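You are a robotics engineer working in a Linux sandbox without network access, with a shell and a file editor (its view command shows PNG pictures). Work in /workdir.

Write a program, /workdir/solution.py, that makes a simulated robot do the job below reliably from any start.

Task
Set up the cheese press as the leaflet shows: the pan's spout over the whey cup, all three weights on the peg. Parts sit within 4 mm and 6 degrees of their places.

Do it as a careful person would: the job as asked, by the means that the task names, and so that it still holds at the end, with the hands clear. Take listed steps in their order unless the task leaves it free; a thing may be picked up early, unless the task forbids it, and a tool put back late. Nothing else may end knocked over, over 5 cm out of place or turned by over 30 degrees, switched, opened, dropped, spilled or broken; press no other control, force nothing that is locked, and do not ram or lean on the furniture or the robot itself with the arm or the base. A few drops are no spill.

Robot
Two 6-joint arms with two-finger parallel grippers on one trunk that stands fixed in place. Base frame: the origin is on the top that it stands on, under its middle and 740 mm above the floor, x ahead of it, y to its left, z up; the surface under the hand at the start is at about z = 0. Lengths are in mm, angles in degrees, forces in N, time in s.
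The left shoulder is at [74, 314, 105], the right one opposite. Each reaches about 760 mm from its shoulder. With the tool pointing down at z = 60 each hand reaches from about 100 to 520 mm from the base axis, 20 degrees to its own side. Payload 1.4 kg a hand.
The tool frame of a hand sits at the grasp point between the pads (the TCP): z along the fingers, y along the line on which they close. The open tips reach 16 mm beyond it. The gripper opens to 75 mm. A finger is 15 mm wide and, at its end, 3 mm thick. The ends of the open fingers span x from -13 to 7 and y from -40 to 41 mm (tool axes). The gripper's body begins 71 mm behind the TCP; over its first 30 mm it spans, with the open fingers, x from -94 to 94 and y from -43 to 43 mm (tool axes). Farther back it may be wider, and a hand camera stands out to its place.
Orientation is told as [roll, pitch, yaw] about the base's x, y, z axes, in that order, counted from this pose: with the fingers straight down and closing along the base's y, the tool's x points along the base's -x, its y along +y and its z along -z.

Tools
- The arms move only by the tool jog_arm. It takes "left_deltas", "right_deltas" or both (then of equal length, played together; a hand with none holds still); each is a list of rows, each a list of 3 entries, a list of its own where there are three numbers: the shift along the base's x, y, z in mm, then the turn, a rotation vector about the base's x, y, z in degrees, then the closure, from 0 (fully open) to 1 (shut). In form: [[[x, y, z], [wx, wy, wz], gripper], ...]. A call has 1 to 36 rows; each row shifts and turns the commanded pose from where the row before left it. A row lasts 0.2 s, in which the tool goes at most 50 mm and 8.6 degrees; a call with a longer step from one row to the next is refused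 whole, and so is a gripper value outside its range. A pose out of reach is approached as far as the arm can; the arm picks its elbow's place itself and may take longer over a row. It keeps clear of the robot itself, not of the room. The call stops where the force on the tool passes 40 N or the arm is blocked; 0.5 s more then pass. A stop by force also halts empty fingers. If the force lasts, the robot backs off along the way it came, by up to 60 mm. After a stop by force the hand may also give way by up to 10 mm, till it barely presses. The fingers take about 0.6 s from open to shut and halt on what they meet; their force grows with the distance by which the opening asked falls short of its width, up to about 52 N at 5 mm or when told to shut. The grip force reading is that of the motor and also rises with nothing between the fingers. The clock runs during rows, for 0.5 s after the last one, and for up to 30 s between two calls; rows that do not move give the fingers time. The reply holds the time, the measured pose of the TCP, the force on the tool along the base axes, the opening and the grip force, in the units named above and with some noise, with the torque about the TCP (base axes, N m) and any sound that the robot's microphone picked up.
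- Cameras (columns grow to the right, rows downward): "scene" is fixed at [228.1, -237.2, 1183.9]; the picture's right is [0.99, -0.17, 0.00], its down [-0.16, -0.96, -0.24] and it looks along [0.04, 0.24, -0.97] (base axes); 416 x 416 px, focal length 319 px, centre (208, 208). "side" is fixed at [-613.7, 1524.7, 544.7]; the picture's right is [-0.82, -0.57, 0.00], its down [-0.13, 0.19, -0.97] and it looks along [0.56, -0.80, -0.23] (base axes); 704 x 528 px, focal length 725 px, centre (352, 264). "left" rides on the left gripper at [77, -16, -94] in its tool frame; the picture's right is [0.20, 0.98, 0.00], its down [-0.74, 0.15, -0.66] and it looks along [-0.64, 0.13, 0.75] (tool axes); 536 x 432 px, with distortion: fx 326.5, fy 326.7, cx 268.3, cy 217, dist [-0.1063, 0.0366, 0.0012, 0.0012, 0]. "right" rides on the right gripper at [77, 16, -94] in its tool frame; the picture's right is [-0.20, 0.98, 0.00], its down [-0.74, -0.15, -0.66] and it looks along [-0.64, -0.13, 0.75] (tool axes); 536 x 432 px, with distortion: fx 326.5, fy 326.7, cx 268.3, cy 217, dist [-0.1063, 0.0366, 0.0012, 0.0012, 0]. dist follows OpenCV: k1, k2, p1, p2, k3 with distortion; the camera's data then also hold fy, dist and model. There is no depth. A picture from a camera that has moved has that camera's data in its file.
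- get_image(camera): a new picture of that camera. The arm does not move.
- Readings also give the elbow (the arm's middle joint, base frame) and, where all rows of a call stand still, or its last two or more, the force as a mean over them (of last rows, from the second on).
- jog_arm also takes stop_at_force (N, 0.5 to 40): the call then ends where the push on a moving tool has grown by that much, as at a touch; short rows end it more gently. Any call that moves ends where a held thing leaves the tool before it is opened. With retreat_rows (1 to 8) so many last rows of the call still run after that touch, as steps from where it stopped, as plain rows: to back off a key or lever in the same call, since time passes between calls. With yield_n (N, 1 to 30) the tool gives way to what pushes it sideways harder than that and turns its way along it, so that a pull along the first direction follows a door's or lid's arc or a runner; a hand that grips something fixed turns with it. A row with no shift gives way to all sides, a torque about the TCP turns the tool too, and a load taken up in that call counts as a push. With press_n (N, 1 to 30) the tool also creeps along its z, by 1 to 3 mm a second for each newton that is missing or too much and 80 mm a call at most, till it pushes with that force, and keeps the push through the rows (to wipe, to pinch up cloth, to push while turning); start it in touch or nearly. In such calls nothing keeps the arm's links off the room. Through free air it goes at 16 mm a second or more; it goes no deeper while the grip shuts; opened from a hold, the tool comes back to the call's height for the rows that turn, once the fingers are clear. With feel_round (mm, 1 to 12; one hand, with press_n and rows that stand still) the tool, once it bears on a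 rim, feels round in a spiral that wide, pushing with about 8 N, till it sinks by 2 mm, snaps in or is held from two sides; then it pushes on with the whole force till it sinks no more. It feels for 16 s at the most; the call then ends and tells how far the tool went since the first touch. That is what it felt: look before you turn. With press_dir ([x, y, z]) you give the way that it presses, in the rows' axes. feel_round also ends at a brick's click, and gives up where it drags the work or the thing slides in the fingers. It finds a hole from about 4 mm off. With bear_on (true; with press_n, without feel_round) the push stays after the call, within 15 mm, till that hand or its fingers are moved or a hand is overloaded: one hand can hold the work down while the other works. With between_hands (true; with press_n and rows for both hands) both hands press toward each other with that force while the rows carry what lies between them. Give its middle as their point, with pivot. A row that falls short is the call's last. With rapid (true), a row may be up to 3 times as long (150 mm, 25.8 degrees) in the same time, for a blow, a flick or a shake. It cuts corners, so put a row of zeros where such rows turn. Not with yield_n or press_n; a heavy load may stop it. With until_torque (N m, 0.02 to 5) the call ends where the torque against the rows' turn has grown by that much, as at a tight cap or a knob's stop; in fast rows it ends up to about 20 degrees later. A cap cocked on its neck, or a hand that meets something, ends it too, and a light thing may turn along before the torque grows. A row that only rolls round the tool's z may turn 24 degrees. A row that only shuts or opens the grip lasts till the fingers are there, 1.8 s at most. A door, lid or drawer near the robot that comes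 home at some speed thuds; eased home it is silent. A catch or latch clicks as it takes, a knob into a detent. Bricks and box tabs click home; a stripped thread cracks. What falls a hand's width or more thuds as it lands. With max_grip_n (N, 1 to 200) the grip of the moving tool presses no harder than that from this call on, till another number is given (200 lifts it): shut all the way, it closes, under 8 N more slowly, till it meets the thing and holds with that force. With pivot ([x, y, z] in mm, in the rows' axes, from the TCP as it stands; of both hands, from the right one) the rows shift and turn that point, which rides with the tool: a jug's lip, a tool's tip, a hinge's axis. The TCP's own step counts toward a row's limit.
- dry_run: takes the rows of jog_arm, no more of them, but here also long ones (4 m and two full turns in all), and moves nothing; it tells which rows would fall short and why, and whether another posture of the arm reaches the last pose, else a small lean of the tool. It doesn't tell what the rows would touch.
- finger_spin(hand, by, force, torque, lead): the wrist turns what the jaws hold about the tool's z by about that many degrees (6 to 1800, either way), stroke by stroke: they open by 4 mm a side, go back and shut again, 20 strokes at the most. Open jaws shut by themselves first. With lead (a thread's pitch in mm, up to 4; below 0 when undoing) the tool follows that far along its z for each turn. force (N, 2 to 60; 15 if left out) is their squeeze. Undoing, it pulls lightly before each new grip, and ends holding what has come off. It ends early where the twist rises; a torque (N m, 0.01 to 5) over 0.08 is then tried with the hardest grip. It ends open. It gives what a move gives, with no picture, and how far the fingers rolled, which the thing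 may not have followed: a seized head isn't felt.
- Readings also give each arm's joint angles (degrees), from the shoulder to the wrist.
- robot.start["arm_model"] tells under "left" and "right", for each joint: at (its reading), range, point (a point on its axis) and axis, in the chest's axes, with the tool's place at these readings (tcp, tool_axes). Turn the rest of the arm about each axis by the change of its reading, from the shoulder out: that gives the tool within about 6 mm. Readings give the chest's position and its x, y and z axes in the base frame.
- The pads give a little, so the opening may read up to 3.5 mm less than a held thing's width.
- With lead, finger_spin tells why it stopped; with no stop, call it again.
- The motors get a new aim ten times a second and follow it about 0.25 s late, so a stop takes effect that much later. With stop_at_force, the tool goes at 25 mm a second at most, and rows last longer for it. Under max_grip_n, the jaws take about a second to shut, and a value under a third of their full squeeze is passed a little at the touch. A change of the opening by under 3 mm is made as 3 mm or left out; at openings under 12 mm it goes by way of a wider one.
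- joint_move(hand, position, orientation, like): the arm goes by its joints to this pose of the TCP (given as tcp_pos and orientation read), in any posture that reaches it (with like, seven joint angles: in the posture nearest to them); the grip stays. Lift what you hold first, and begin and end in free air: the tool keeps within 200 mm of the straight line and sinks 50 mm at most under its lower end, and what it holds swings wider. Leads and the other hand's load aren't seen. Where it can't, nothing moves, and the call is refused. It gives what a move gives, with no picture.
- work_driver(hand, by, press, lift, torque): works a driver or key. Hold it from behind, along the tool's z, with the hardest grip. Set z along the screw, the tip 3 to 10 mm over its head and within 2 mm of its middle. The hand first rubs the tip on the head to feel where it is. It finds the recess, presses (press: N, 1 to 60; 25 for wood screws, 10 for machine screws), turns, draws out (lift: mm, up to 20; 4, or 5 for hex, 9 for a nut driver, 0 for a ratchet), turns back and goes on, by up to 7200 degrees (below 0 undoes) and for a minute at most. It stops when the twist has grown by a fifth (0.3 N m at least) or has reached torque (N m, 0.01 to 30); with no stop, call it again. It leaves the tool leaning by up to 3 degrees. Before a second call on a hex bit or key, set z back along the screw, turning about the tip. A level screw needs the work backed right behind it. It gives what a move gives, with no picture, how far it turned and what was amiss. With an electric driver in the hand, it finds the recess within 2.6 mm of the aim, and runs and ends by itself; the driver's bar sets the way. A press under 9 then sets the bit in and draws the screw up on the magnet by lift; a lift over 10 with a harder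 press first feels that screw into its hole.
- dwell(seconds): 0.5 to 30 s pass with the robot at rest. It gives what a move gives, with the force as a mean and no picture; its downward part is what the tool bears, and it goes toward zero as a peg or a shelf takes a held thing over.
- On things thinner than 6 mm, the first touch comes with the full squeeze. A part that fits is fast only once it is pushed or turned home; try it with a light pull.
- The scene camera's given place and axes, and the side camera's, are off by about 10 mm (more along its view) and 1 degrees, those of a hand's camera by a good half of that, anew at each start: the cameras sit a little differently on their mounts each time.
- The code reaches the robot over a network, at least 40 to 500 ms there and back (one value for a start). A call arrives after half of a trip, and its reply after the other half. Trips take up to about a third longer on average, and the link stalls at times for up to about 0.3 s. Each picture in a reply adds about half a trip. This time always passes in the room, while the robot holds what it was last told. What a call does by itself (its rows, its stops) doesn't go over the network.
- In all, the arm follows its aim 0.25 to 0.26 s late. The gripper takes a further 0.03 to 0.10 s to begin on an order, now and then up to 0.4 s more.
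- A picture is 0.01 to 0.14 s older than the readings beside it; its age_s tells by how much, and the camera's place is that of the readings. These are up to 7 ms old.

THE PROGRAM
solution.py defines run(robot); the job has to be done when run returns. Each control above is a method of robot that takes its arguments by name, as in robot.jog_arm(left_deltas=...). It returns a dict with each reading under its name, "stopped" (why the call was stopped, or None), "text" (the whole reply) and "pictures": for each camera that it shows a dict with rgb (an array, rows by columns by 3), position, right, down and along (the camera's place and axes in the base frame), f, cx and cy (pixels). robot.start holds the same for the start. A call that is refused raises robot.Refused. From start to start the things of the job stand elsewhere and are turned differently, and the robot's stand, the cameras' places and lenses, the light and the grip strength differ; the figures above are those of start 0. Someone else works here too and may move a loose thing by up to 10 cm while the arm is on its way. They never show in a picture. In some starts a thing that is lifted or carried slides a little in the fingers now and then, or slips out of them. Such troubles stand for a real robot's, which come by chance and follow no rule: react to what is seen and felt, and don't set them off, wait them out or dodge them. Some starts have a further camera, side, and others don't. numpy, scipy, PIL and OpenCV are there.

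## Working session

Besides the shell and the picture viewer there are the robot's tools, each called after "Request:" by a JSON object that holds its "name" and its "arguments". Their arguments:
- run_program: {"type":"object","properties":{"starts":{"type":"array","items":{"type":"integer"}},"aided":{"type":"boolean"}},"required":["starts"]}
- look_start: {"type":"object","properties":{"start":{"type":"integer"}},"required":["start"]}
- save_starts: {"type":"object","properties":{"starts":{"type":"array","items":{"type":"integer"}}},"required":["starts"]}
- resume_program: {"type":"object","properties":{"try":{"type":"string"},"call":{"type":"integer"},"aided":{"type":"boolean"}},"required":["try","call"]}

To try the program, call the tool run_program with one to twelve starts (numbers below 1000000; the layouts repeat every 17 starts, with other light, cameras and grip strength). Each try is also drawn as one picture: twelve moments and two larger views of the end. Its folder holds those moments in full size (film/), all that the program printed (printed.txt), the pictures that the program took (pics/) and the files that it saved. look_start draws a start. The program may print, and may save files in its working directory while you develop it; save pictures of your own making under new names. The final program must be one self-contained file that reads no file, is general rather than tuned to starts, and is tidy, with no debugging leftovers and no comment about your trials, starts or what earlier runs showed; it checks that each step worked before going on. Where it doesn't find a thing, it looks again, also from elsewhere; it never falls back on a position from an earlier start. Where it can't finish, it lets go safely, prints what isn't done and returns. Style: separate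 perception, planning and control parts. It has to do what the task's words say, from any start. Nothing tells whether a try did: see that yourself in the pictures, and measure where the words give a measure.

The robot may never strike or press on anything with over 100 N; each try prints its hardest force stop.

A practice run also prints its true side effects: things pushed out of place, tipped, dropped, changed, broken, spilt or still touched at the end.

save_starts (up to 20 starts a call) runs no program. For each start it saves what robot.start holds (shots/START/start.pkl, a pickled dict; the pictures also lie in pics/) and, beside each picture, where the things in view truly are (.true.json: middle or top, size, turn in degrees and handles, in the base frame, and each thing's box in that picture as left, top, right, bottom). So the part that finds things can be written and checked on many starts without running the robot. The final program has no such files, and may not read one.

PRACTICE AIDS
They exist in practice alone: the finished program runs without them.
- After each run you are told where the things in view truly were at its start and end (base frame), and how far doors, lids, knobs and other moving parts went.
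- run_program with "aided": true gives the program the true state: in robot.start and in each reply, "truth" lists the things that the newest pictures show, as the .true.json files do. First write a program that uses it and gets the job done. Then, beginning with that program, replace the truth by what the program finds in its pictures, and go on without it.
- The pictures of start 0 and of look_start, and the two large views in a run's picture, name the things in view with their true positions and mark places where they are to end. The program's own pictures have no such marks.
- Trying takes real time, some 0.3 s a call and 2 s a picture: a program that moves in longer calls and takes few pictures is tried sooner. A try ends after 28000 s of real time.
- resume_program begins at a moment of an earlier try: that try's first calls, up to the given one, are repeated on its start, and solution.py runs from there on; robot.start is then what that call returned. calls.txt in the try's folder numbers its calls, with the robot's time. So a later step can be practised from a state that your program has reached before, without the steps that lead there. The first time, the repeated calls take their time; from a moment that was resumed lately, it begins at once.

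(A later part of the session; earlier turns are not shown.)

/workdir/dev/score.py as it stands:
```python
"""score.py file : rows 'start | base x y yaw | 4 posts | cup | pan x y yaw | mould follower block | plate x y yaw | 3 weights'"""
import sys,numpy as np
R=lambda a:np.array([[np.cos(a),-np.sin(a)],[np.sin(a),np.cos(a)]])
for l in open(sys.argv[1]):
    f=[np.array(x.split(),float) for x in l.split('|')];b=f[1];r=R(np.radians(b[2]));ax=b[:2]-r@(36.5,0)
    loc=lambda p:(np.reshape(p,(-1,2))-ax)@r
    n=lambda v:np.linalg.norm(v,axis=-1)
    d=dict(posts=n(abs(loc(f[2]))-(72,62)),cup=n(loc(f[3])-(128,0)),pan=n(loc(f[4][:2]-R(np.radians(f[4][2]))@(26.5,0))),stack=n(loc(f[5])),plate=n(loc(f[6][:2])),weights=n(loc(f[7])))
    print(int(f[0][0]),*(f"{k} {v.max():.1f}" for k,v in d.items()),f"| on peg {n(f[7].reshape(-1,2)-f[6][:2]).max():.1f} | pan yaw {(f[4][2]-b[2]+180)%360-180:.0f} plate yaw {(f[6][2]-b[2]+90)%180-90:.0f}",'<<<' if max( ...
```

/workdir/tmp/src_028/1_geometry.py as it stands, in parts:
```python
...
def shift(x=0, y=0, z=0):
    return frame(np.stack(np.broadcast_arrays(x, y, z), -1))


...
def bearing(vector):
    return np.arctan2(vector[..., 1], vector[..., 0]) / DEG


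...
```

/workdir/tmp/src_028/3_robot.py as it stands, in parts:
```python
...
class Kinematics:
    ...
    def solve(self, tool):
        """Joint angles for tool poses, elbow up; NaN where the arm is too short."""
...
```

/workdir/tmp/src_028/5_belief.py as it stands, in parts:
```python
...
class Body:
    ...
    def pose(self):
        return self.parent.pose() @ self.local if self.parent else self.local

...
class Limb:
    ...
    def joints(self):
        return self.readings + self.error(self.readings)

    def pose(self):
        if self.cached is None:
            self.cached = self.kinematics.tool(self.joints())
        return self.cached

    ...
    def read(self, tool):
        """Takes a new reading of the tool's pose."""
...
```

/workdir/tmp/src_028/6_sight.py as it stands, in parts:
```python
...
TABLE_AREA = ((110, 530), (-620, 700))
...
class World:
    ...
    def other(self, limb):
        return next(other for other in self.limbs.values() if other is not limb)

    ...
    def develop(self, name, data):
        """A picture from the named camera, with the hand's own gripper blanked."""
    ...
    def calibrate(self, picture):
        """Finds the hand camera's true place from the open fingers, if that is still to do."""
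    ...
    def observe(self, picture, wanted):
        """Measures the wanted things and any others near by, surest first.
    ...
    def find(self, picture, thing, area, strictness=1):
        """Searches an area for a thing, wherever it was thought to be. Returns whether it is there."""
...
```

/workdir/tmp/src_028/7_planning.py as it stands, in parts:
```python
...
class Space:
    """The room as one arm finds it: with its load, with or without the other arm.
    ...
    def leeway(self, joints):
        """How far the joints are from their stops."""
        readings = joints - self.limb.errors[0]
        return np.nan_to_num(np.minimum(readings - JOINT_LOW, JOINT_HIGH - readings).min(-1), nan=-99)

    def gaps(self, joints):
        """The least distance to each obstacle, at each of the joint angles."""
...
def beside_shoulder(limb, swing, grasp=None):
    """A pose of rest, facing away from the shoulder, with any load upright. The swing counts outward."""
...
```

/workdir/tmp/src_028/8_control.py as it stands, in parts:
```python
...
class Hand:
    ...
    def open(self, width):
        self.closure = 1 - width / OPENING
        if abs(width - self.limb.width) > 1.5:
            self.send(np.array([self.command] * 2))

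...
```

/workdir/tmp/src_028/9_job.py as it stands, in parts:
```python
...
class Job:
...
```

View /workdir/tmp/a.png

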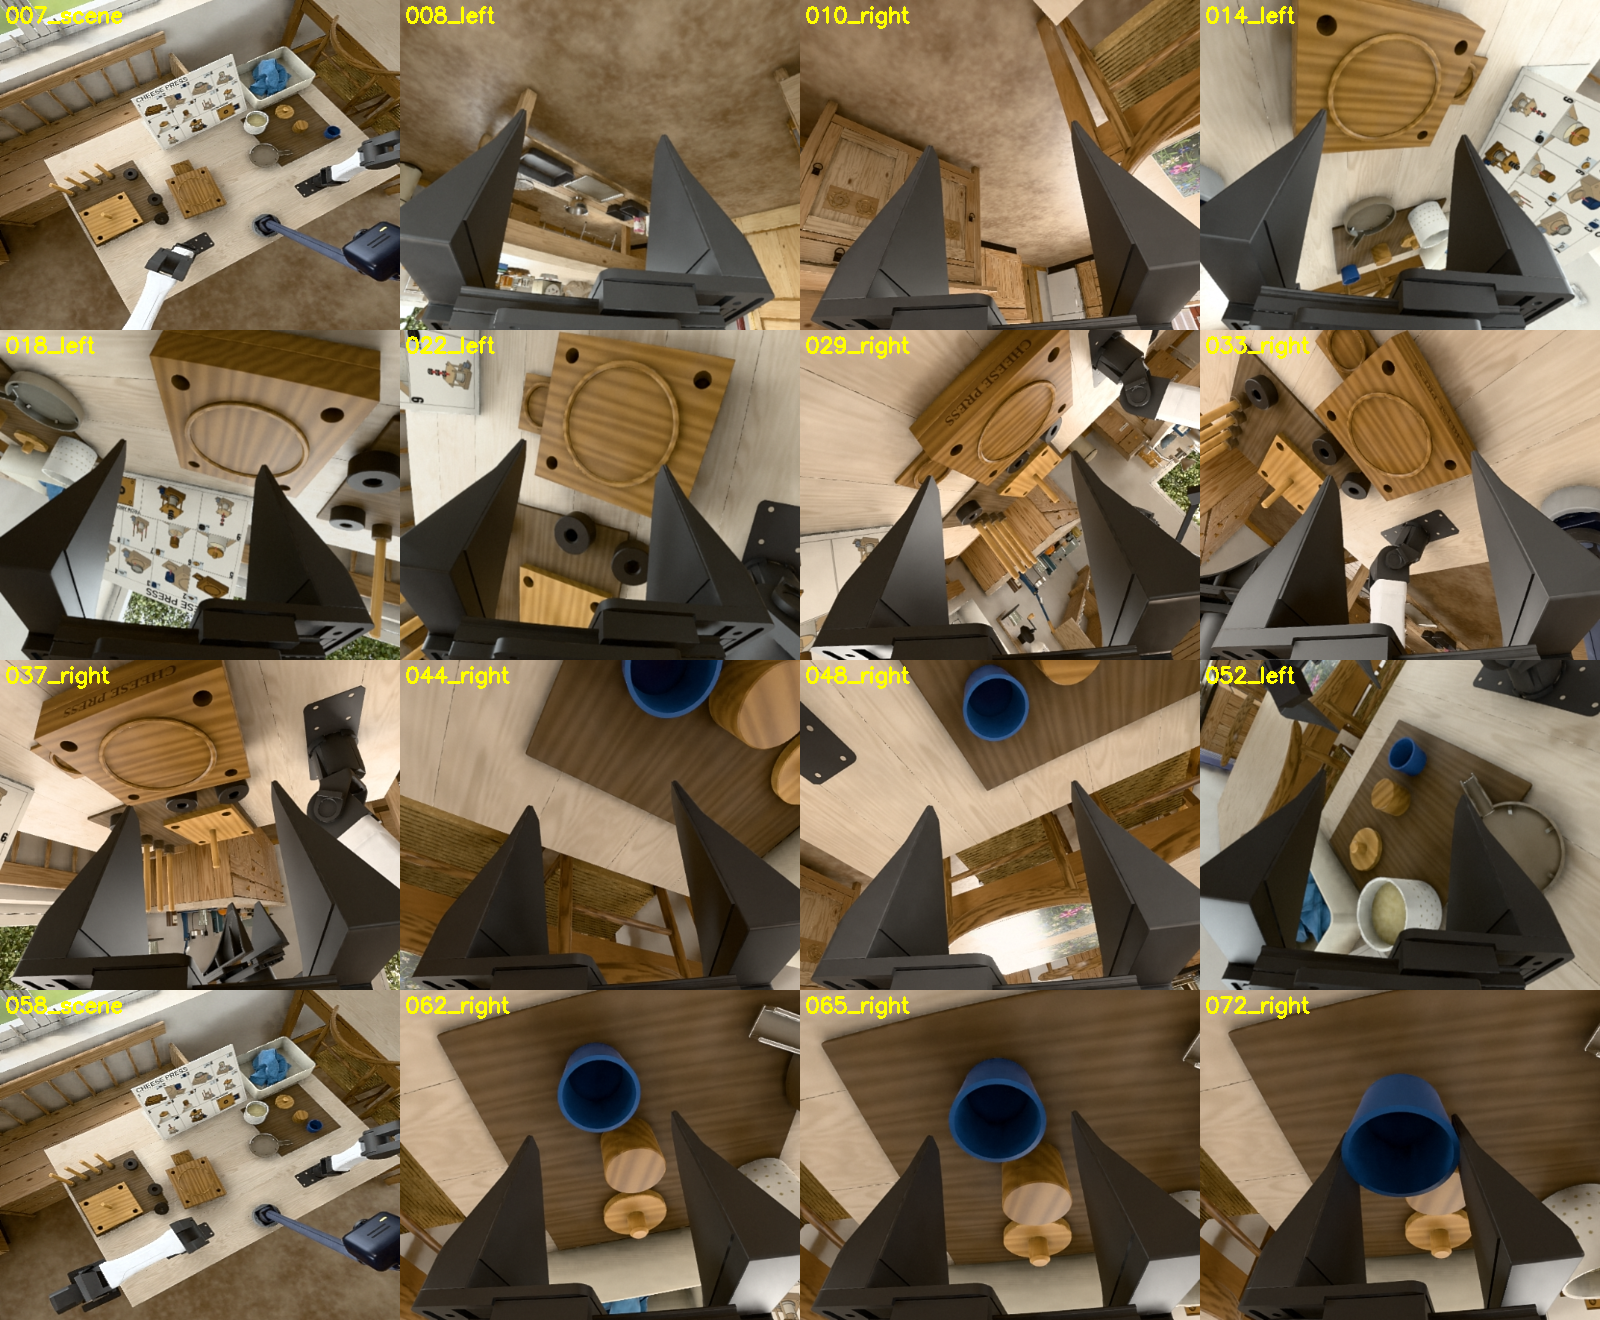

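Request:
{"name": "run_program", "arguments": {"starts": [1042,1043,1044,1045,1046,1059,1060,1061,1062,1063], "aided": false}}

```text
start 1042: the program ran to its end; ended at 1084 s after 894 calls; force stops 0; side effects: none; picture: runs/029_start1042/film.png
truly, at the start (base frame, mm): cheese press base middle [350.0, 171.0, 27.0], turned 159.0 degrees; guide post middle [511.0, 607.0, 101.0], turned -92.0 degrees; guide post middle [509.0, 552.0, 101.0], turned -92.0 degrees; guide post middle [508.0, 497.0, 101.0], turned -92.0 degrees; guide post middle [506.0, 442.0, 101.0], turned -92.0 degrees; whey cup middle [317.0, -440.0, 28.0], turned -160.0 degrees; drip pan middle [231.0, -260.0, 18.0], turned 131.0 degrees; filled cheese mould middle [409.0, -183.0, 48.0], turned -147.0 degrees; round follower middle [430.0, -345.0, 27.0], turned -90.0 degrees; pusher block middle [465.0, -451.0, 31.0], turned -91.0 degrees; pressing plate middle [334.0, 532.0, 61.0], turned -92.0 degrees; iron weight middle [232.0, 371.0, 20.0], turned -60.0 degrees; iron weight middle [368.0, 357.0, 21.0], turned -1.0 degrees; iron weight middle [447.0, 355.0, 21.0], turned -12.0 degrees; right press board middle [345.0, -315.0, 4.0], turned -90.0 degrees; left press board middle [392.0, 485.0, 17.0], turned -92.0 degrees
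truly, at the end (base frame, mm): cheese press base middle [350.0, 171.0, 27.0], turned 159.0 degrees; guide post middle [340.0, 242.0, 113.0], turned -132.0 degrees; guide post middle [295.0, 125.0, 113.0], turned -165.0 degrees; guide post middle [474.0, 189.0, 113.0], turned -137.0 degrees; guide post middle [429.0, 73.0, 113.0], turned -141.0 degrees; whey cup middle [265.0, 202.0, 26.0], turned -12.0 degrees; drip pan middle [358.0, 167.0, 60.0], turned 159.0 degrees; filled cheese mould middle [384.0, 159.0, 96.0], turned -116.0 degrees; round follower middle [384.0, 159.0, 129.0], turned -37.0 degrees; pusher block middle [385.0, 159.0, 145.0], turned -23.0 degrees; pressing plate middle [383.0, 156.0, 220.0], turned 159.0 degrees; iron weight middle [382.0, 157.0, 247.0], turned -51.0 degrees; iron weight middle [383.0, 157.0, 221.0], turned -42.0 degrees; iron weight middle [383.0, 158.0, 195.0], turned -49.0 degrees; right press board middle [345.0, -315.0, 4.0], turned -90.0 degrees; left press board middle [392.0, 485.0, 17.0], turned -92.0 degrees
The cheese press is set up.

start 1043: the program ran to its end; ended at 846 s after 773 calls; force stops 0; side effects: none; picture: runs/029_start1043/film.png
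truly, at the start (base frame, mm): cheese press base middle [246.0, 127.0, 27.0], turned -172.0 degrees; guide post middle [500.0, 552.0, 101.0], turned -89.0 degrees; guide post middle [501.0, 497.0, 101.0], turned -89.0 degrees; guide post middle [502.0, 442.0, 101.0], turned -89.0 degrees; guide post middle [502.0, 387.0, 101.0], turned -89.0 degrees; whey cup middle [325.0, -268.0, 28.0], turned -14.0 degrees; drip pan middle [186.0, -210.0, 17.0], turned 97.0 degrees; filled cheese mould middle [294.0, -400.0, 48.0], turned -95.0 degrees; round follower middle [428.0, -405.0, 27.0], turned -90.0 degrees; pusher block middle [431.0, -488.0, 31.0], turned 83.0 degrees; pressing plate middle [307.0, 466.0, 61.0], turned 95.0 degrees; iron weight middle [257.0, 295.0, 21.0], turned -63.0 degrees; iron weight middle [356.0, 303.0, 21.0], turned -1.0 degrees; iron weight middle [441.0, 295.0, 21.0], turned -66.0 degrees; right press board middle [343.0, -375.0, 4.0], turned -90.0 degrees; left press board middle [387.0, 426.0, 17.0], turned -89.0 degrees
truly, at the end (base frame, mm): cheese press base middle [246.0, 127.0, 27.0], turned -172.0 degrees; guide post middle [202.0, 183.0, 113.0], turned -152.0 degrees; guide post middle [219.0, 61.0, 113.0], turned -167.0 degrees; guide post middle [345.0, 203.0, 113.0], turned -127.0 degrees; guide post middle [362.0, 80.0, 113.0], turned -137.0 degrees; whey cup middle [156.0, 113.0, 26.0], turned -17.0 degrees; drip pan middle [255.0, 127.0, 60.0], turned -172.0 degrees; filled cheese mould middle [281.0, 130.0, 96.0], turned -13.0 degrees; round follower middle [282.0, 131.0, 129.0], turned -7.0 degrees; pusher block middle [282.0, 132.0, 145.0], turned 170.0 degrees; pressing plate middle [283.0, 132.0, 220.0],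 turned 8.0 degrees; iron weight middle [282.0, 132.0, 247.0], turned -50.0 degrees; iron weight middle [282.0, 131.0, 221.0], turned -8.0 degrees; iron weight middle [282.0, 131.0, 195.0], turned -73.0 degrees; right press board middle [343.0, -375.0, 4.0], turned -90.0 degrees; left press board middle [387.0, 426.0, 17.0], turned -89.0 degrees
The cheese press is set up.

start 1044: the program ran to its end; ended at 832 s after 766 calls; force stops 0; side effects: none; picture: runs/029_start1044/film.png
truly, at the start (base frame, mm): cheese press base middle [223.0, 100.0, 27.0], turned -174.0 degrees; guide post middle [505.0, 500.0, 101.0], turned -90.0 degrees; guide post middle [505.0, 445.0, 101.0], turned -90.0 degrees; guide post middle [505.0, 390.0, 101.0], turned -90.0 degrees; guide post middle [505.0, 335.0, 101.0], turned -90.0 degrees; whey cup middle [193.0, -533.0, 28.0], turned 43.0 degrees; drip pan middle [236.0, -262.0, 18.0], turned -158.0 degrees; filled cheese mould middle [400.0, -319.0, 48.0], turned -87.0 degrees; round follower middle [417.0, -433.0, 27.0], turned -87.0 degrees; pusher block middle [328.0, -521.0, 31.0], turned -15.0 degrees; pressing plate middle [242.0, 441.0, 61.0], turned -92.0 degrees; iron weight middle [397.0, 342.0, 21.0], turned -116.0 degrees; iron weight middle [380.0, 263.0, 21.0], turned -90.0 degrees; iron weight middle [470.0, 263.0, 21.0], turned -90.0 degrees; right press board middle [330.0, -408.0, 4.0], turned -87.0 degrees; left press board middle [390.0, 375.0, 17.0], turned -90.0 degrees
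truly, at the end (base frame, mm): cheese press base middle [223.0, 100.0, 27.0], turned -174.0 degrees; guide post middle [181.0, 158.0, 113.0], turned -154.0 degrees; guide post middle [324.0, 174.0, 113.0], turned -134.0 degrees; guide post middle [194.0, 35.0, 113.0], turned -164.0 degrees; guide post middle [338.0, 51.0, 113.0], turned -139.0 degrees; whey cup middle [133.0, 91.0, 26.0], turned 109.0 degrees; drip pan middle [233.0, 103.0, 60.0], turned -174.0 degrees; filled cheese mould middle [258.0, 105.0, 96.0], turned -17.0 degrees; round follower middle [259.0, 106.0, 129.0], turned -1.0 degrees; pusher block middle [260.0, 105.0, 145.0], turned 86.0 degrees; pressing plate middle [259.0, 104.0, 220.0], turned -173.0 degrees; iron weight middle [259.0, 105.0, 221.0], turned 170.0 degrees; iron weight middle [259.0, 104.0, 247.0], turned -114.0 degrees; iron weight middle [260.0, 104.0, 195.0], turned -104.0 degrees; right press board middle [330.0, -408.0, 4.0], turned -87.0 degrees; left press board middle [390.0, 375.0, 17.0], turned -90.0 degrees
The cheese press is set up.

start 1045: the program ran to its end; ended at 888 s after 813 calls; force stops 0; side effects: none; picture: runs/029_start1045/film.png
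truly, at the start (base frame, mm): cheese press base middle [374.0, 163.0, 27.0], turned 108.0 degrees; guide post middle [505.0, 650.0, 101.0], turned -90.0 degrees; guide post middle [505.0, 595.0, 101.0], turned -90.0 degrees; guide post middle [505.0, 540.0, 101.0], turned -90.0 degrees; guide post middle [505.0, 485.0, 101.0], turned -90.0 degrees; whey cup middle [292.0, -352.0, 28.0], turned 116.0 degrees; drip pan middle [230.0, -212.0, 18.0], turned 154.0 degrees; filled cheese mould middle [411.0, -178.0, 48.0], turned -89.0 degrees; round follower middle [427.0, -314.0, 27.0], turned -43.0 degrees; pusher block middle [370.0, -424.0, 28.0], turned -178.0 degrees; pressing plate middle [330.0, 570.0, 61.0], turned -90.0 degrees; iron weight middle [241.0, 423.0, 21.0], turned 165.0 degrees; iron weight middle [380.0, 413.0, 21.0], turned -90.0 degrees; iron weight middle [470.0, 413.0, 21.0], turned -90.0 degrees; right press board middle [338.0, -264.0, 4.0], turned -89.0 degrees; left press board middle [390.0, 525.0, 17.0], turned -90.0 degrees
truly, at the end (base frame, mm): cheese press base middle [374.0, 163.0, 27.0], turned 108.0 degrees; guide post middle [304.0, 177.0, 113.0], turned -156.0 degrees; guide post middle [422.0, 216.0, 113.0], turned -141.0 degrees; guide post middle [351.0, 40.0, 113.0], turned -161.0 degrees; guide post middle [468.0, 80.0, 113.0], turned -132.0 degrees; whey cup middle [345.0, 249.0, 26.0], turned 8.0 degrees; drip pan middle [377.0, 155.0, 60.0], turned 109.0 degrees; filled cheese mould middle [385.0, 130.0, 96.0], turned -50.0 degrees; round follower middle [386.0, 128.0, 129.0], turned 10.0 degrees; pusher block middle [386.0, 127.0, 145.0], turned -70.0 degrees; pressing plate middle [385.0, 129.0, 220.0],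 turned 108.0 degrees; iron weight middle [386.0, 128.0, 247.0], turned 148.0 degrees; iron weight middle [386.0, 128.0, 221.0], turned -137.0 degrees; iron weight middle [386.0, 128.0, 195.0], turned -137.0 degrees; right press board middle [338.0, -264.0, 4.0], turned -89.0 degrees; left press board middle [390.0, 525.0, 17.0], turned -90.0 degrees
The cheese press is set up.

start 1046: the program ran to its end; ended at 899 s after 802 calls; force stops 0; side effects: none; picture: runs/029_start1046/film.png
truly, at the start (base frame, mm): cheese press base middle [334.0, 157.0, 27.0], turned -88.0 degrees; guide post middle [500.0, 642.0, 101.0], turned -89.0 degrees; guide post middle [500.0, 587.0, 101.0], turned -89.0 degrees; guide post middle [501.0, 532.0, 101.0], turned -89.0 degrees; guide post middle [502.0, 477.0, 101.0], turned -89.0 degrees; whey cup middle [292.0, -378.0, 28.0], turned -30.0 degrees; drip pan middle [202.0, -231.0, 18.0], turned 97.0 degrees; filled cheese mould middle [420.0, -180.0, 48.0], turned -90.0 degrees; round follower middle [385.0, -291.0, 27.0], turned -85.0 degrees; pusher block middle [455.0, -399.0, 31.0], turned 72.0 degrees; pressing plate middle [296.0, 565.0, 61.0], turned -8.0 degrees; iron weight middle [278.0, 400.0, 21.0], turned -5.0 degrees; iron weight middle [379.0, 403.0, 21.0], turned -89.0 degrees; iron weight middle [469.0, 405.0, 21.0], turned -89.0 degrees; right press board middle [345.0, -265.0, 4.0], turned -90.0 degrees; left press board middle [387.0, 515.0, 17.0], turned -89.0 degrees
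truly, at the end (base frame, mm): cheese press base middle [334.0, 157.0, 27.0], turned -88.0 degrees; guide post middle [268.0, 262.0, 113.0], turned -137.0 degrees; guide post middle [274.0, 118.0, 113.0], turned -171.0 degrees; guide post middle [392.0, 267.0, 113.0], turned -132.0 degrees; guide post middle [398.0, 123.0, 113.0], turned -135.0 degrees; whey cup middle [337.0, 66.0, 26.0], turned 92.0 degrees; drip pan middle [333.0, 167.0, 60.0], turned -88.0 degrees; filled cheese mould middle [332.0, 192.0, 96.0], turned -57.0 degrees; round follower middle [334.0, 193.0, 129.0], turned -23.0 degrees; pusher block middle [335.0, 194.0, 145.0], turned 140.0 degrees; pressing plate middle [332.0, 193.0, 220.0], turned -88.0 degrees; iron weight middle [333.0, 192.0, 247.0], turned -13.0 degrees; iron weight middle [334.0, 193.0, 221.0], turned -137.0 degrees; iron weight middle [332.0, 193.0, 195.0], turned -142.0 degrees; right press board middle [345.0, -265.0, 4.0], turned -90.0 degrees; left press board middle [387.0, 515.0, 17.0], turned -89.0 degrees
The cheese press is set up.

start 1059: the program ran to its end; ended at 533 s after 340 calls; force stops 0; side effects: none; picture: runs/029_start1059/film.png
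truly, at the start (base frame, mm): cheese press base middle [350.0, 171.0, 27.0], turned 159.0 degrees; guide post middle [511.0, 607.0, 101.0], turned -92.0 degrees; guide post middle [509.0, 552.0, 101.0], turned -92.0 degrees; guide post middle [508.0, 497.0, 101.0], turned -92.0 degrees; guide post middle [506.0, 442.0, 101.0], turned -92.0 degrees; whey cup middle [317.0, -440.0, 28.0], turned -160.0 degrees; drip pan middle [231.0, -260.0, 18.0], turned 131.0 degrees; filled cheese mould middle [409.0, -183.0, 48.0], turned -147.0 degrees; round follower middle [430.0, -345.0, 27.0], turned -90.0 degrees; pusher block middle [465.0, -451.0, 31.0], turned -91.0 degrees; pressing plate middle [334.0, 532.0, 61.0], turned -92.0 degrees; iron weight middle [232.0, 371.0, 20.0], turned -60.0 degrees; iron weight middle [368.0, 357.0, 21.0], turned -1.0 degrees; iron weight middle [447.0, 355.0, 21.0], turned -12.0 degrees; right press board middle [345.0, -315.0, 4.0], turned -90.0 degrees; left press board middle [392.0, 485.0, 17.0], turned -92.0 degrees
truly, at the end (base frame, mm): cheese press base middle [350.0, 171.0, 27.0], turned 159.0 degrees; guide post middle [511.0, 607.0, 101.0], turned -92.0 degrees; guide post middle [509.0, 552.0, 101.0], turned -92.0 degrees; guide post middle [508.0, 497.0, 101.0], turned -92.0 degrees; guide post middle [506.0, 442.0, 101.0], turned -92.0 degrees; whey cup middle [265.0, 205.0, 26.0], turned -37.0 degrees; drip pan middle [360.0, 169.0, 60.0], turned 158.0 degrees; filled cheese mould middle [384.0, 159.0, 96.0], turned -113.0 degrees; round follower middle [385.0, 160.0, 129.0], turned -37.0 degrees; pusher block middle [385.0, 161.0, 145.0], turned -23.0 degrees; pressing plate middle [334.0, 532.0, 61.0],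 turned -92.0 degrees; iron weight middle [232.0, 371.0, 20.0], turned -60.0 degrees; iron weight middle [368.0, 357.0, 21.0], turned -1.0 degrees; iron weight middle [447.0, 355.0, 21.0], turned -12.0 degrees; right press board middle [345.0, -315.0, 4.0], turned -90.0 degrees; left press board middle [392.0, 485.0, 17.0], turned -92.0 degrees
Stopped: the pusher block is not in its place: no grasp takes the pusher block to its place.
Not in place: pusher block, guide post, guide post, guide post, guide post, pressing plate, weight, weight, weight

start 1060: the program ran to its end; ended at 39 s after 16 calls; force stops 0; side effects: none; picture: runs/029_start1060/film.png
truly, at the start (base frame, mm): cheese press base middle [246.0, 127.0, 27.0], turned -172.0 degrees; guide post middle [500.0, 552.0, 101.0], turned -89.0 degrees; guide post middle [501.0, 497.0, 101.0], turned -89.0 degrees; guide post middle [502.0, 442.0, 101.0], turned -89.0 degrees; guide post middle [502.0, 387.0, 101.0], turned -89.0 degrees; whey cup middle [325.0, -268.0, 28.0], turned -14.0 degrees; drip pan middle [186.0, -210.0, 17.0], turned 97.0 degrees; filled cheese mould middle [294.0, -400.0, 48.0], turned -95.0 degrees; round follower middle [428.0, -405.0, 27.0], turned -90.0 degrees; pusher block middle [431.0, -488.0, 31.0], turned 83.0 degrees; pressing plate middle [307.0, 466.0, 61.0], turned 95.0 degrees; iron weight middle [257.0, 295.0, 21.0], turned -63.0 degrees; iron weight middle [356.0, 303.0, 21.0], turned -1.0 degrees; iron weight middle [441.0, 295.0, 21.0], turned -66.0 degrees; right press board middle [343.0, -375.0, 4.0], turned -90.0 degrees; left press board middle [387.0, 426.0, 17.0], turned -89.0 degrees
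truly, at the end (base frame, mm): cheese press base middle [246.0, 127.0, 27.0], turned -172.0 degrees; guide post middle [500.0, 552.0, 101.0], turned -89.0 degrees; guide post middle [501.0, 497.0, 101.0], turned -89.0 degrees; guide post middle [502.0, 442.0, 101.0], turned -89.0 degrees; guide post middle [502.0, 387.0, 101.0], turned -89.0 degrees; whey cup middle [325.0, -268.0, 28.0], turned -14.0 degrees; drip pan middle [186.0, -210.0, 17.0], turned 97.0 degrees; filled cheese mould middle [294.0, -400.0, 48.0], turned -95.0 degrees; round follower middle [428.0, -405.0, 27.0], turned -90.0 degrees; pusher block middle [431.0, -488.0, 31.0], turned 83.0 degrees; pressing plate middle [307.0, 466.0, 61.0], turned 95.0 degrees; iron weight middle [257.0, 295.0, 21.0], turned -63.0 degrees; iron weight middle [356.0, 303.0, 21.0], turned -1.0 degrees; iron weight middle [441.0, 295.0, 21.0], turned -66.0 degrees
Stopped: no place to rest.
Not in place: all parts

start 1061: the program ran to its end; ended at 821 s after 742 calls; force stops 0; side effects: none; picture: runs/029_start1061/film.png
truly, at the start (base frame, mm): cheese press base middle [223.0, 100.0, 27.0], turned -174.0 degrees; guide post middle [505.0, 500.0, 101.0], turned -90.0 degrees; guide post middle [505.0, 445.0, 101.0], turned -90.0 degrees; guide post middle [505.0, 390.0, 101.0], turned -90.0 degrees; guide post middle [505.0, 335.0, 101.0], turned -90.0 degrees; whey cup middle [193.0, -533.0, 28.0], turned 43.0 degrees; drip pan middle [236.0, -262.0, 18.0], turned -158.0 degrees; filled cheese mould middle [400.0, -319.0, 48.0], turned -87.0 degrees; round follower middle [417.0, -433.0, 27.0], turned -87.0 degrees; pusher block middle [328.0, -521.0, 31.0], turned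 -15.0 degrees; pressing plate middle [242.0, 441.0, 61.0], turned -92.0 degrees; iron weight middle [397.0, 342.0, 21.0], turned -116.0 degrees; iron weight middle [380.0, 263.0, 21.0], turned -90.0 degrees; iron weight middle [470.0, 263.0, 21.0], turned -90.0 degrees; right press board middle [330.0, -408.0, 4.0], turned -87.0 degrees; left press board middle [390.0, 375.0, 17.0], turned -90.0 degrees
truly, at the end (base frame, mm): cheese press base middle [223.0, 100.0, 27.0], turned -174.0 degrees; guide post middle [181.0, 158.0, 113.0], turned -144.0 degrees; guide post middle [324.0, 175.0, 113.0], turned -133.0 degrees; guide post middle [195.0, 35.0, 113.0], turned -164.0 degrees; guide post middle [338.0, 51.0, 113.0], turned -144.0 degrees; whey cup middle [133.0, 89.0, 26.0], turned 119.0 degrees; drip pan middle [233.0, 102.0, 60.0], turned -174.0 degrees; filled cheese mould middle [258.0, 106.0, 96.0], turned -25.0 degrees; round follower middle [259.0, 104.0, 129.0], turned 0.0 degrees; pusher block middle [259.0, 105.0, 145.0], turned 96.0 degrees; pressing plate middle [260.0, 104.0, 220.0], turned -173.0 degrees; iron weight middle [260.0, 105.0, 221.0], turned 161.0 degrees; iron weight middle [259.0, 105.0, 247.0], turned -114.0 degrees; iron weight middle [261.0, 104.0, 195.0], turned -114.0 degrees; right press board middle [330.0, -408.0, 4.0], turned -87.0 degrees; left press board middle [390.0, 375.0, 17.0], turned -90.0 degrees
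The cheese press is set up.

start 1062: the program ran to its end; ended at 1284 s after 875 calls; force stops 0; side effects: none; picture: runs/029_start1062/film.png
truly, at the start (base frame, mm): cheese press base middle [374.0, 163.0, 27.0], turned 108.0 degrees; guide post middle [505.0, 650.0, 101.0], turned -90.0 degrees; guide post middle [505.0, 595.0, 101.0], turned -90.0 degrees; guide post middle [505.0, 540.0, 101.0], turned -90.0 degrees; guide post middle [505.0, 485.0, 101.0], turned -90.0 degrees; whey cup middle [292.0, -352.0, 28.0], turned 116.0 degrees; drip pan middle [230.0, -212.0, 18.0], turned 154.0 degrees; filled cheese mould middle [411.0, -178.0, 48.0], turned -89.0 degrees; round follower middle [427.0, -314.0, 27.0], turned -43.0 degrees; pusher block middle [370.0, -424.0, 28.0], turned -178.0 degrees; pressing plate middle [330.0, 570.0, 61.0], turned -90.0 degrees; iron weight middle [241.0, 423.0, 21.0], turned 165.0 degrees; iron weight middle [380.0, 413.0, 21.0], turned -90.0 degrees; iron weight middle [470.0, 413.0, 21.0], turned -90.0 degrees; right press board middle [338.0, -264.0, 4.0], turned -89.0 degrees; left press board middle [390.0, 525.0, 17.0], turned -90.0 degrees
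truly, at the end (base frame, mm): cheese press base middle [374.0, 163.0, 27.0], turned 109.0 degrees; guide post middle [305.0, 177.0, 113.0], turned -155.0 degrees; guide post middle [422.0, 217.0, 113.0], turned -141.0 degrees; guide post middle [350.0, 41.0, 113.0], turned -171.0 degrees; guide post middle [468.0, 80.0, 113.0], turned -137.0 degrees; whey cup middle [344.0, 249.0, 26.0], turned 20.0 degrees; drip pan middle [376.0, 154.0, 60.0], turned 109.0 degrees; filled cheese mould middle [385.0, 130.0, 96.0], turned -53.0 degrees; round follower middle [387.0, 130.0, 129.0], turned 9.0 degrees; pusher block middle [387.0, 129.0, 145.0], turned -77.0 degrees; pressing plate middle [387.0, 129.0, 220.0], turned 109.0 degrees; iron weight middle [386.0, 128.0, 247.0], turned 73.0 degrees; iron weight middle [386.0, 129.0, 221.0], turned -137.0 degrees; iron weight middle [386.0, 128.0, 195.0], turned -136.0 degrees; right press board middle [338.0, -264.0, 4.0], turned -89.0 degrees; left press board middle [390.0, 525.0, 17.0], turned -90.0 degrees
The cheese press is set up.

start 1063: the program ran to its end; ended at 981 s after 781 calls; force stops 0; side effects: none; picture: runs/029_start1063/film.png
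truly, at the start (base frame, mm): cheese press base middle [334.0, 157.0, 27.0], turned -88.0 degrees; guide post middle [500.0, 642.0, 101.0], turned -89.0 degrees; guide post middle [500.0, 587.0, 101.0], turned -89.0 degrees; guide post middle [501.0, 532.0, 101.0], turned -89.0 degrees; guide post middle [502.0, 477.0, 101.0], turned -89.0 degrees; whey cup middle [292.0, -378.0, 28.0], turned -30.0 degrees; drip pan middle [202.0, -231.0, 18.0], turned 97.0 degrees; filled cheese mould middle [420.0, -180.0, 48.0], turned -90.0 degrees; round follower middle [385.0, -291.0, 27.0], turned -85.0 degrees; pusher block middle [455.0, -399.0, 31.0], turned 72.0 degrees; pressing plate middle [296.0, 565.0, 61.0], turned -8.0 degrees; iron weight middle [278.0, 400.0, 21.0], turned -5.0 degrees; iron weight middle [379.0, 403.0, 21.0], turned -89.0 degrees; iron weight middle [469.0, 405.0, 21.0], turned -89.0 degrees; right press board middle [345.0, -265.0, 4.0], turned -90.0 degrees; left press board middle [387.0, 515.0, 17.0], turned -89.0 degrees
truly, at the end (base frame, mm): cheese press base middle [334.0, 157.0, 27.0], turned -88.0 degrees; guide post middle [268.0, 263.0, 113.0], turned -128.0 degrees; guide post middle [274.0, 119.0, 113.0], turned -172.0 degrees; guide post middle [392.0, 267.0, 113.0], turned -123.0 degrees; guide post middle [397.0, 124.0, 113.0], turned -148.0 degrees; whey cup middle [338.0, 66.0, 26.0], turned 81.0 degrees; drip pan middle [335.0, 166.0, 60.0], turned -88.0 degrees; filled cheese mould middle [332.0, 194.0, 96.0], turned -55.0 degrees; round follower middle [331.0, 195.0, 129.0], turned -21.0 degrees; pusher block middle [332.0, 196.0, 145.0], turned 145.0 degrees; pressing plate middle [332.0, 193.0, 220.0], turned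 -87.0 degrees; iron weight middle [330.0, 193.0, 247.0], turned -8.0 degrees; iron weight middle [332.0, 192.0, 221.0], turned -127.0 degrees; iron weight middle [331.0, 193.0, 195.0], turned -132.0 degrees; right press board middle [345.0, -265.0, 4.0], turned -90.0 degrees; left press board middle [387.0, 515.0, 17.0], turned -89.0 degrees
The cheese press is set up.
```

```bash
cd /workdir && cat >> tmp/b029.txt <<'E'
1042|350 171 159|340 242 295 125 474 189 429 73|265 202|358 167 159|384 159 384 159 385 159|383 156 159|382 157 383 157 383 158
1043|246 127 -172|202 183 219 61 345 203 362 80|156 113|255 127 -172|281 130 282 131 282 132|283 132 8|282 132 282 131 282 131
1044|223 100 -174|181 158 324 174 194 35 338 51|133 91|233 103 -174|258 105 259 106 260 105|259 104 -173|259 105 259 104 260 104
1045|374 163 108|304 177 422 216 351 40 468 80|345 249|377 155 109|385 130 386 128 386 127|385 129 108|386 128 386 128 386 128
1046|334 157 -88|268 262 274 118 392 267 398 123|337 66|333 167 -88|332 192 334 193 335 194|332 193 -88|333 192 334 193 332 193
1061|223 100 -174|181 158 324 175 195 35 338 51|133 89|233 102 -174|258 106 259 104 259 105|260 104 -173|260 105 259 105 261 104
1062|374 163 109|305 177 422 217 350 41 468 80|344 249|376 154 109|385 130 387 130 387 129|387 129 109|386 128 386 129 386 128
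1063|334 157 -88|268 263 274 119 392 267 397 124|338 66|335 166 -88|332 194 331 195 332 196|332 193 -87|330 193 332 192 331 193
E
python3 dev/score.py tmp/b029.txt; cat runs/029_start1060/calls.txt; ls runs/029_start1060/pics | grep png; cat dev/dv.py; cat dev/rep.sh; python3 - <<'E'
import glob,cv2,numpy as np,os
d='runs/029_start1060/pics/'
sel=[f for f in sorted(glob.glob(d+'*.png')) if '000_' not in f]
ims=[]
for f in sel:
    im=cv2.resize(cv2.imread(f),(536,460));cv2.putText(im,os.path.basename(f)[:-4],(5,22),0,.7,(0,255,255),2);ims.append(im)
cv2.imwrite('tmp/a.png',np.vstack([np.hstack(ims[k:k+3]) for k in range(0,6,3)]))
E
```

```text
1042 posts 1.2 cup 1.8 pan 1.4 stack 1.4 plate 2.2 weights 2.3 | on peg 2.0 | pan yaw 0 plate yaw 0 
1043 posts 0.7 cup 1.4 pan 1.7 stack 2.4 plate 0.9 weights 1.1 | on peg 1.4 | pan yaw 0 plate yaw 0 
1044 posts 1.5 cup 1.1 pan 2.0 stack 2.2 plate 0.4 weights 1.2 | on peg 1.0 | pan yaw 0 plate yaw 1 
1045 posts 2.5 cup 1.3 pan 1.7 stack 1.7 plate 0.8 weights 0.8 | on peg 1.4 | pan yaw 1 plate yaw 0 
1046 posts 1.5 cup 0.5 pan 0.7 stack 2.3 plate 0.9 weights 1.5 | on peg 2.0 | pan yaw 0 plate yaw 0 
1061 posts 2.0 cup 1.7 pan 1.0 stack 2.5 plate 0.7 weights 1.7 | on peg 1.4 | pan yaw 0 plate yaw 1 
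1062 posts 1.3 cup 0.6 pan 1.3 stack 1.9 plate 1.2 weights 0.5 | on peg 1.4 | pan yaw 0 plate yaw 0 
1063 posts 0.8 cup 0.9 pan 1.7 stack 2.6 plate 0.9 weights 2.8 | on peg 2.0 | pan yaw 0 plate yaw 1 
1 0.1 s dry_run
2 5.5 s jog_arm
3 5.6 s dry_run
4 11.6 s jog_arm
5 11.6 s get_image
6 24.8 s get_image
7 25.2 s get_image
8 26.4 s dry_run
9 31.4 s jog_arm
10 31.4 s get_image
11 33.5 s dry_run
12 35.5 s jog_arm
13 35.5 s get_image
14 36.3 s dry_run
15 38.5 s jog_arm
16 38.5 s get_image
000_left.png
000_right.png
000_scene.png
000_side.png
007_scene.png
008_left.png
010_right.png
014_left.png
017_left.png
021_left.png
"""src + wrapper helpers for loading snapshots"""
import glob as _g, os as _o
_o.environ.setdefault('OPENBLAS_NUM_THREADS','1')
for _f in sorted(_g.glob('/workdir/src/[0-9]*.py')): exec(compile(open(_f).read(),_f,'exec'))
RESUME=None;STRESS='';TRACE=[]
exec(compile(open('/workdir/dev/wrap.py').read(),'wrap','exec'))
_D.out=sys.stdout;load=_load;D=_D;flush=_flush;short=_short;err=_err
_fc=_U.find_class
_U.find_class=lambda s,m,n: globals()[n] if m.startswith('<') else pickle.Unpickler.find_class(s,m,n)
def rundir(k): return sorted(_g.glob(f'/workdir/runs/*{k}*'))[-1]
def shot(k,n):
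    d=rundir(k);W,name,data,truth=_load(f'{d}/raw/{n:03d}.pkl');data['rgb']=cv2.imread(f'{d}/raw/{n:03d}.png')[...,::-1];_D.truth=truth;_D.n=n
    p=Picture(data);p.camera,p.limb=W.cameras[name],W.limbs.get(name);p.raw=data['rgb'];_D.pic=p,n,name;_D.fits=[]
    if p.limb: p.mask(gripper_solids(p.limb.width),p.camera.local)
    return W,p
def show():
    n=_D.pic[1];os.chdir('/workdir/tmp');os.makedirs('ov',exist_ok=True);_flush();cv2.imwrite('a.png',cv2.imread(f'ov/{n:03d}.jpg'))
#!/bin/bash
# rep.sh NNN : troubles per start
for d in /workdir/runs/$1_start*; do echo "== ${d##*start} $(grep '^end' $d/out.txt) $(grep '^final' $d/out.txt)"; grep -E '^(STRESS|TROUBLE|search|set_aside|Traceback|.* ! |  lower -> )' $d/out.txt | sed 's/TROUBLE in //' | cut -c1-${W:-170} | grep -v ' ! stopped in row' | uniq -c | head -${N:-10}; done
```

View /workdir/tmp/a.png

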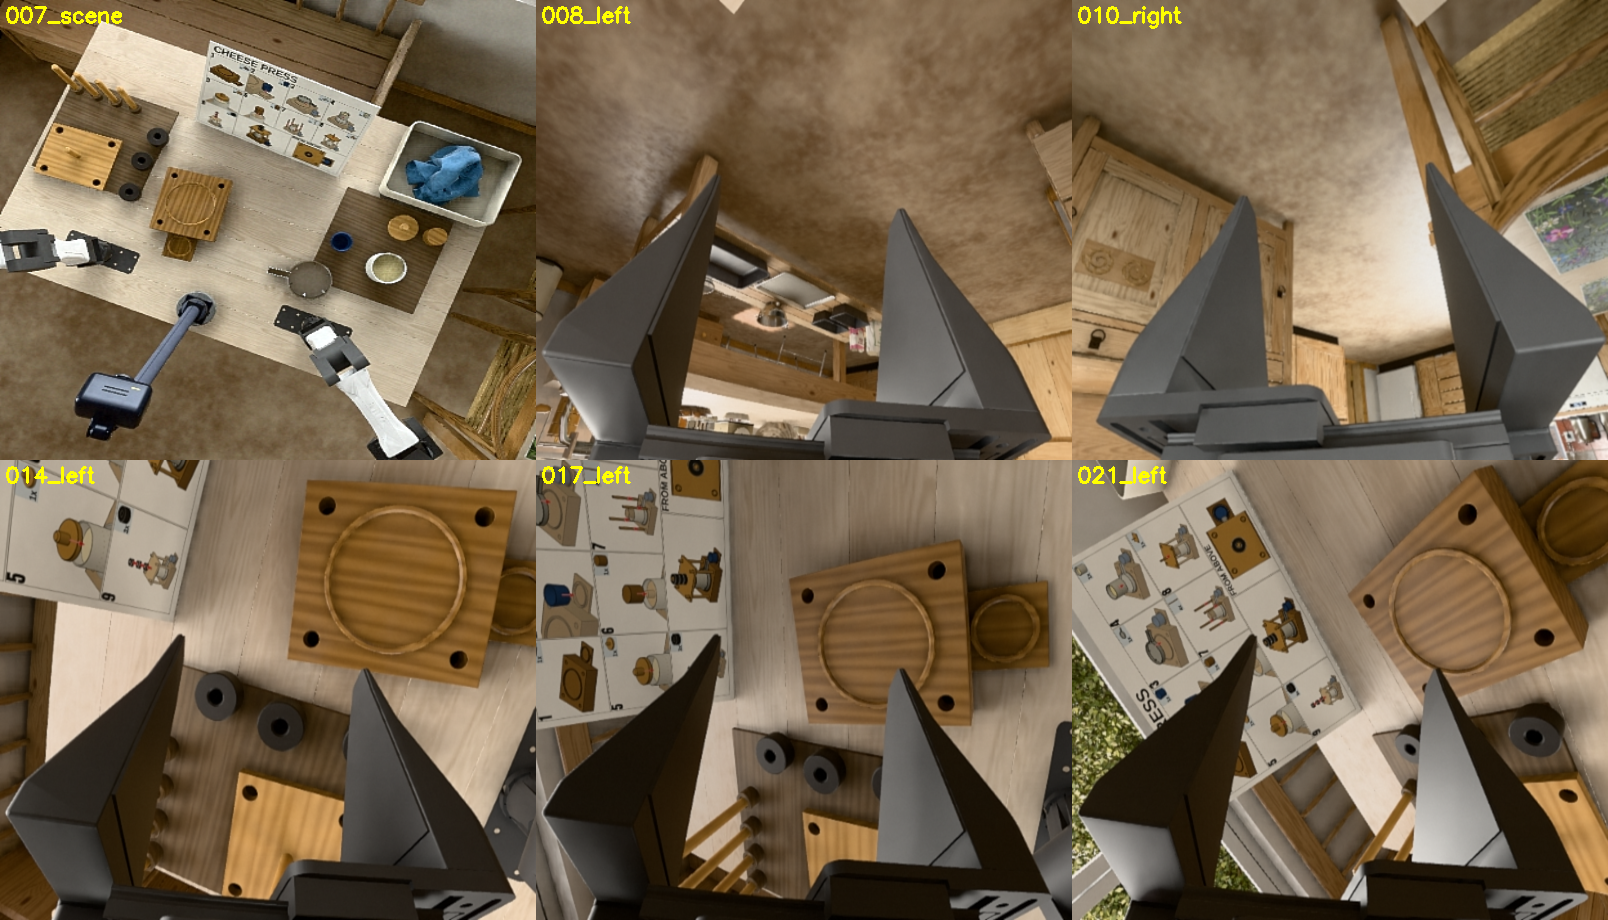

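Request:
{"name": "save_starts", "arguments": {"starts": [1059,1060]}}

```text
shots/1059: start.pkl, pics/000_scene.true.json, pics/000_right.true.json, pics/000_left.true.json, pics/000_side.true.json
shots/1060: start.pkl, pics/000_scene.true.json, pics/000_right.true.json, pics/000_left.true.json, pics/000_side.true.json
```

```bash
cd /workdir && mkdir -p dev && cat > dev/pics.py <<'E'
"""helpers to replay the pictures of a final-build run"""
import glob,os,json,pickle,sys
os.environ.setdefault('OPENBLAS_NUM_THREADS','1')
for _f in sorted(glob.glob(os.environ.get('SRC','/workdir/src')+'/[0-9]*.py')): exec(compile(open(_f).read(),_f,'exec'))
np.set_printoptions(precision=1,suppress=True,linewidth=170)
def data(f):
    d=json.load(open(f[:-4]+'.json'));d['rgb']=cv2.imread(f)[...,::-1];return d
def pics(run): return [f for f in sorted(glob.glob(f'/workdir/runs/{run}/pics/*.png')) if '/000_' not in f]
class R: pass
def job_of(n):
    r=R();r.start=pickle.load(open(f'/workdir/shots/{n}/start.pkl','rb'));return Job(r)
E
ls shots | tail -3; cat > tmp/t.py <<'E'
exec(open('/workdir/dev/pics.py').read())
J=job_of(1060);W=J.world;fs=pics('029_start1060')
ov=W.develop('scene',data(fs[0]))
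for t in W.things:
    print(t.kind.name,W.find(ov,t,TABLE_AREA),t.pose()[:3,3],round(bearing(t.pose()[:3,0])))
for f in fs[1:3]: W.calibrate(W.develop(f[:-4].split('_')[-1],data(f)))
for f in fs[3:]:
    p=W.develop('left',data(f));W.calibrate(p);print([t.kind.name for t in W.observe(p,[J.base])], W.limbs['left'].errors[0])
L=W.limbs['left'];space=Space(W,L,other_at=W.other(L).joints());print('floor',space.floor)
poses=shift(z=max(space.floor-135,0))@np.array([beside_shoulder(L,s) for s in (20,50,85,125)])
j=space.solve(poses);print(j,space.leeway(j));print(space.gaps(j))
E
python3 tmp/t.py
```

```text
7
8
9
base True [325.3 166.8   0. ] -172
pressing plate True [356.  504.5   7.9] 95
cheese mould True [ 335.1 -371.9    7. ] 0
drip pan True [ 231.1 -205.8    6.9] 1
follower False [438. 500.   7.] 0
whey cup True [ 364.6 -240.9    6.9] 0
rack of posts False [366. 384.   8.] 10
pusher block True [ 473.8 -458.4    7. ] 0
weight True [301.9 330.7   7.1] 0
weight True [401.3 340.2   7.1] 0
weight True [489.6 330.1   7.1] 0
['base', 'pressing plate', 'weight', 'weight'] [-1.1  2.4 -3.1 -1.5  2.  -3.1]
['base'] [-2.2 -1.6  0.6 -0.9  1.5 -3.9]
['base', 'weight'] [-1.8 -1.2  0.5 -1.2  1.6 -3.6]
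floor 193.0
[[ -20.   -16.2   83.2   88.    90.    -0. ]
 [ -50.   -16.2   83.2   88.    90.    -0. ]
 [ -85.    -7.5   77.4   88.9   90.    -0. ]
 [-125.     8.2   63.2   93.6   90.     0. ]] [-1.2 -1.2 -2.2 -6.9]
[[60.  55.2 52.  52.  60.  60.  60.  60.  60.  60.  60.  60.  60.  60.  60.  60.  60. ]
 [60.  55.2 52.  52.  60.  60.  60.  60.  60.  60.  60.  60.  60.  60.  60.  60.  60. ]
 [58.3 58.3 52.  52.  60.  60.  60.  60.  60.  60.  60.  60.  60.  60.  60.  60.  60. ]
 [49.3 51.8 52.  52.  60.  60.  60.  60.  60.  60.  60.  60.  60.  60.  60.  60.  60. ]]
```

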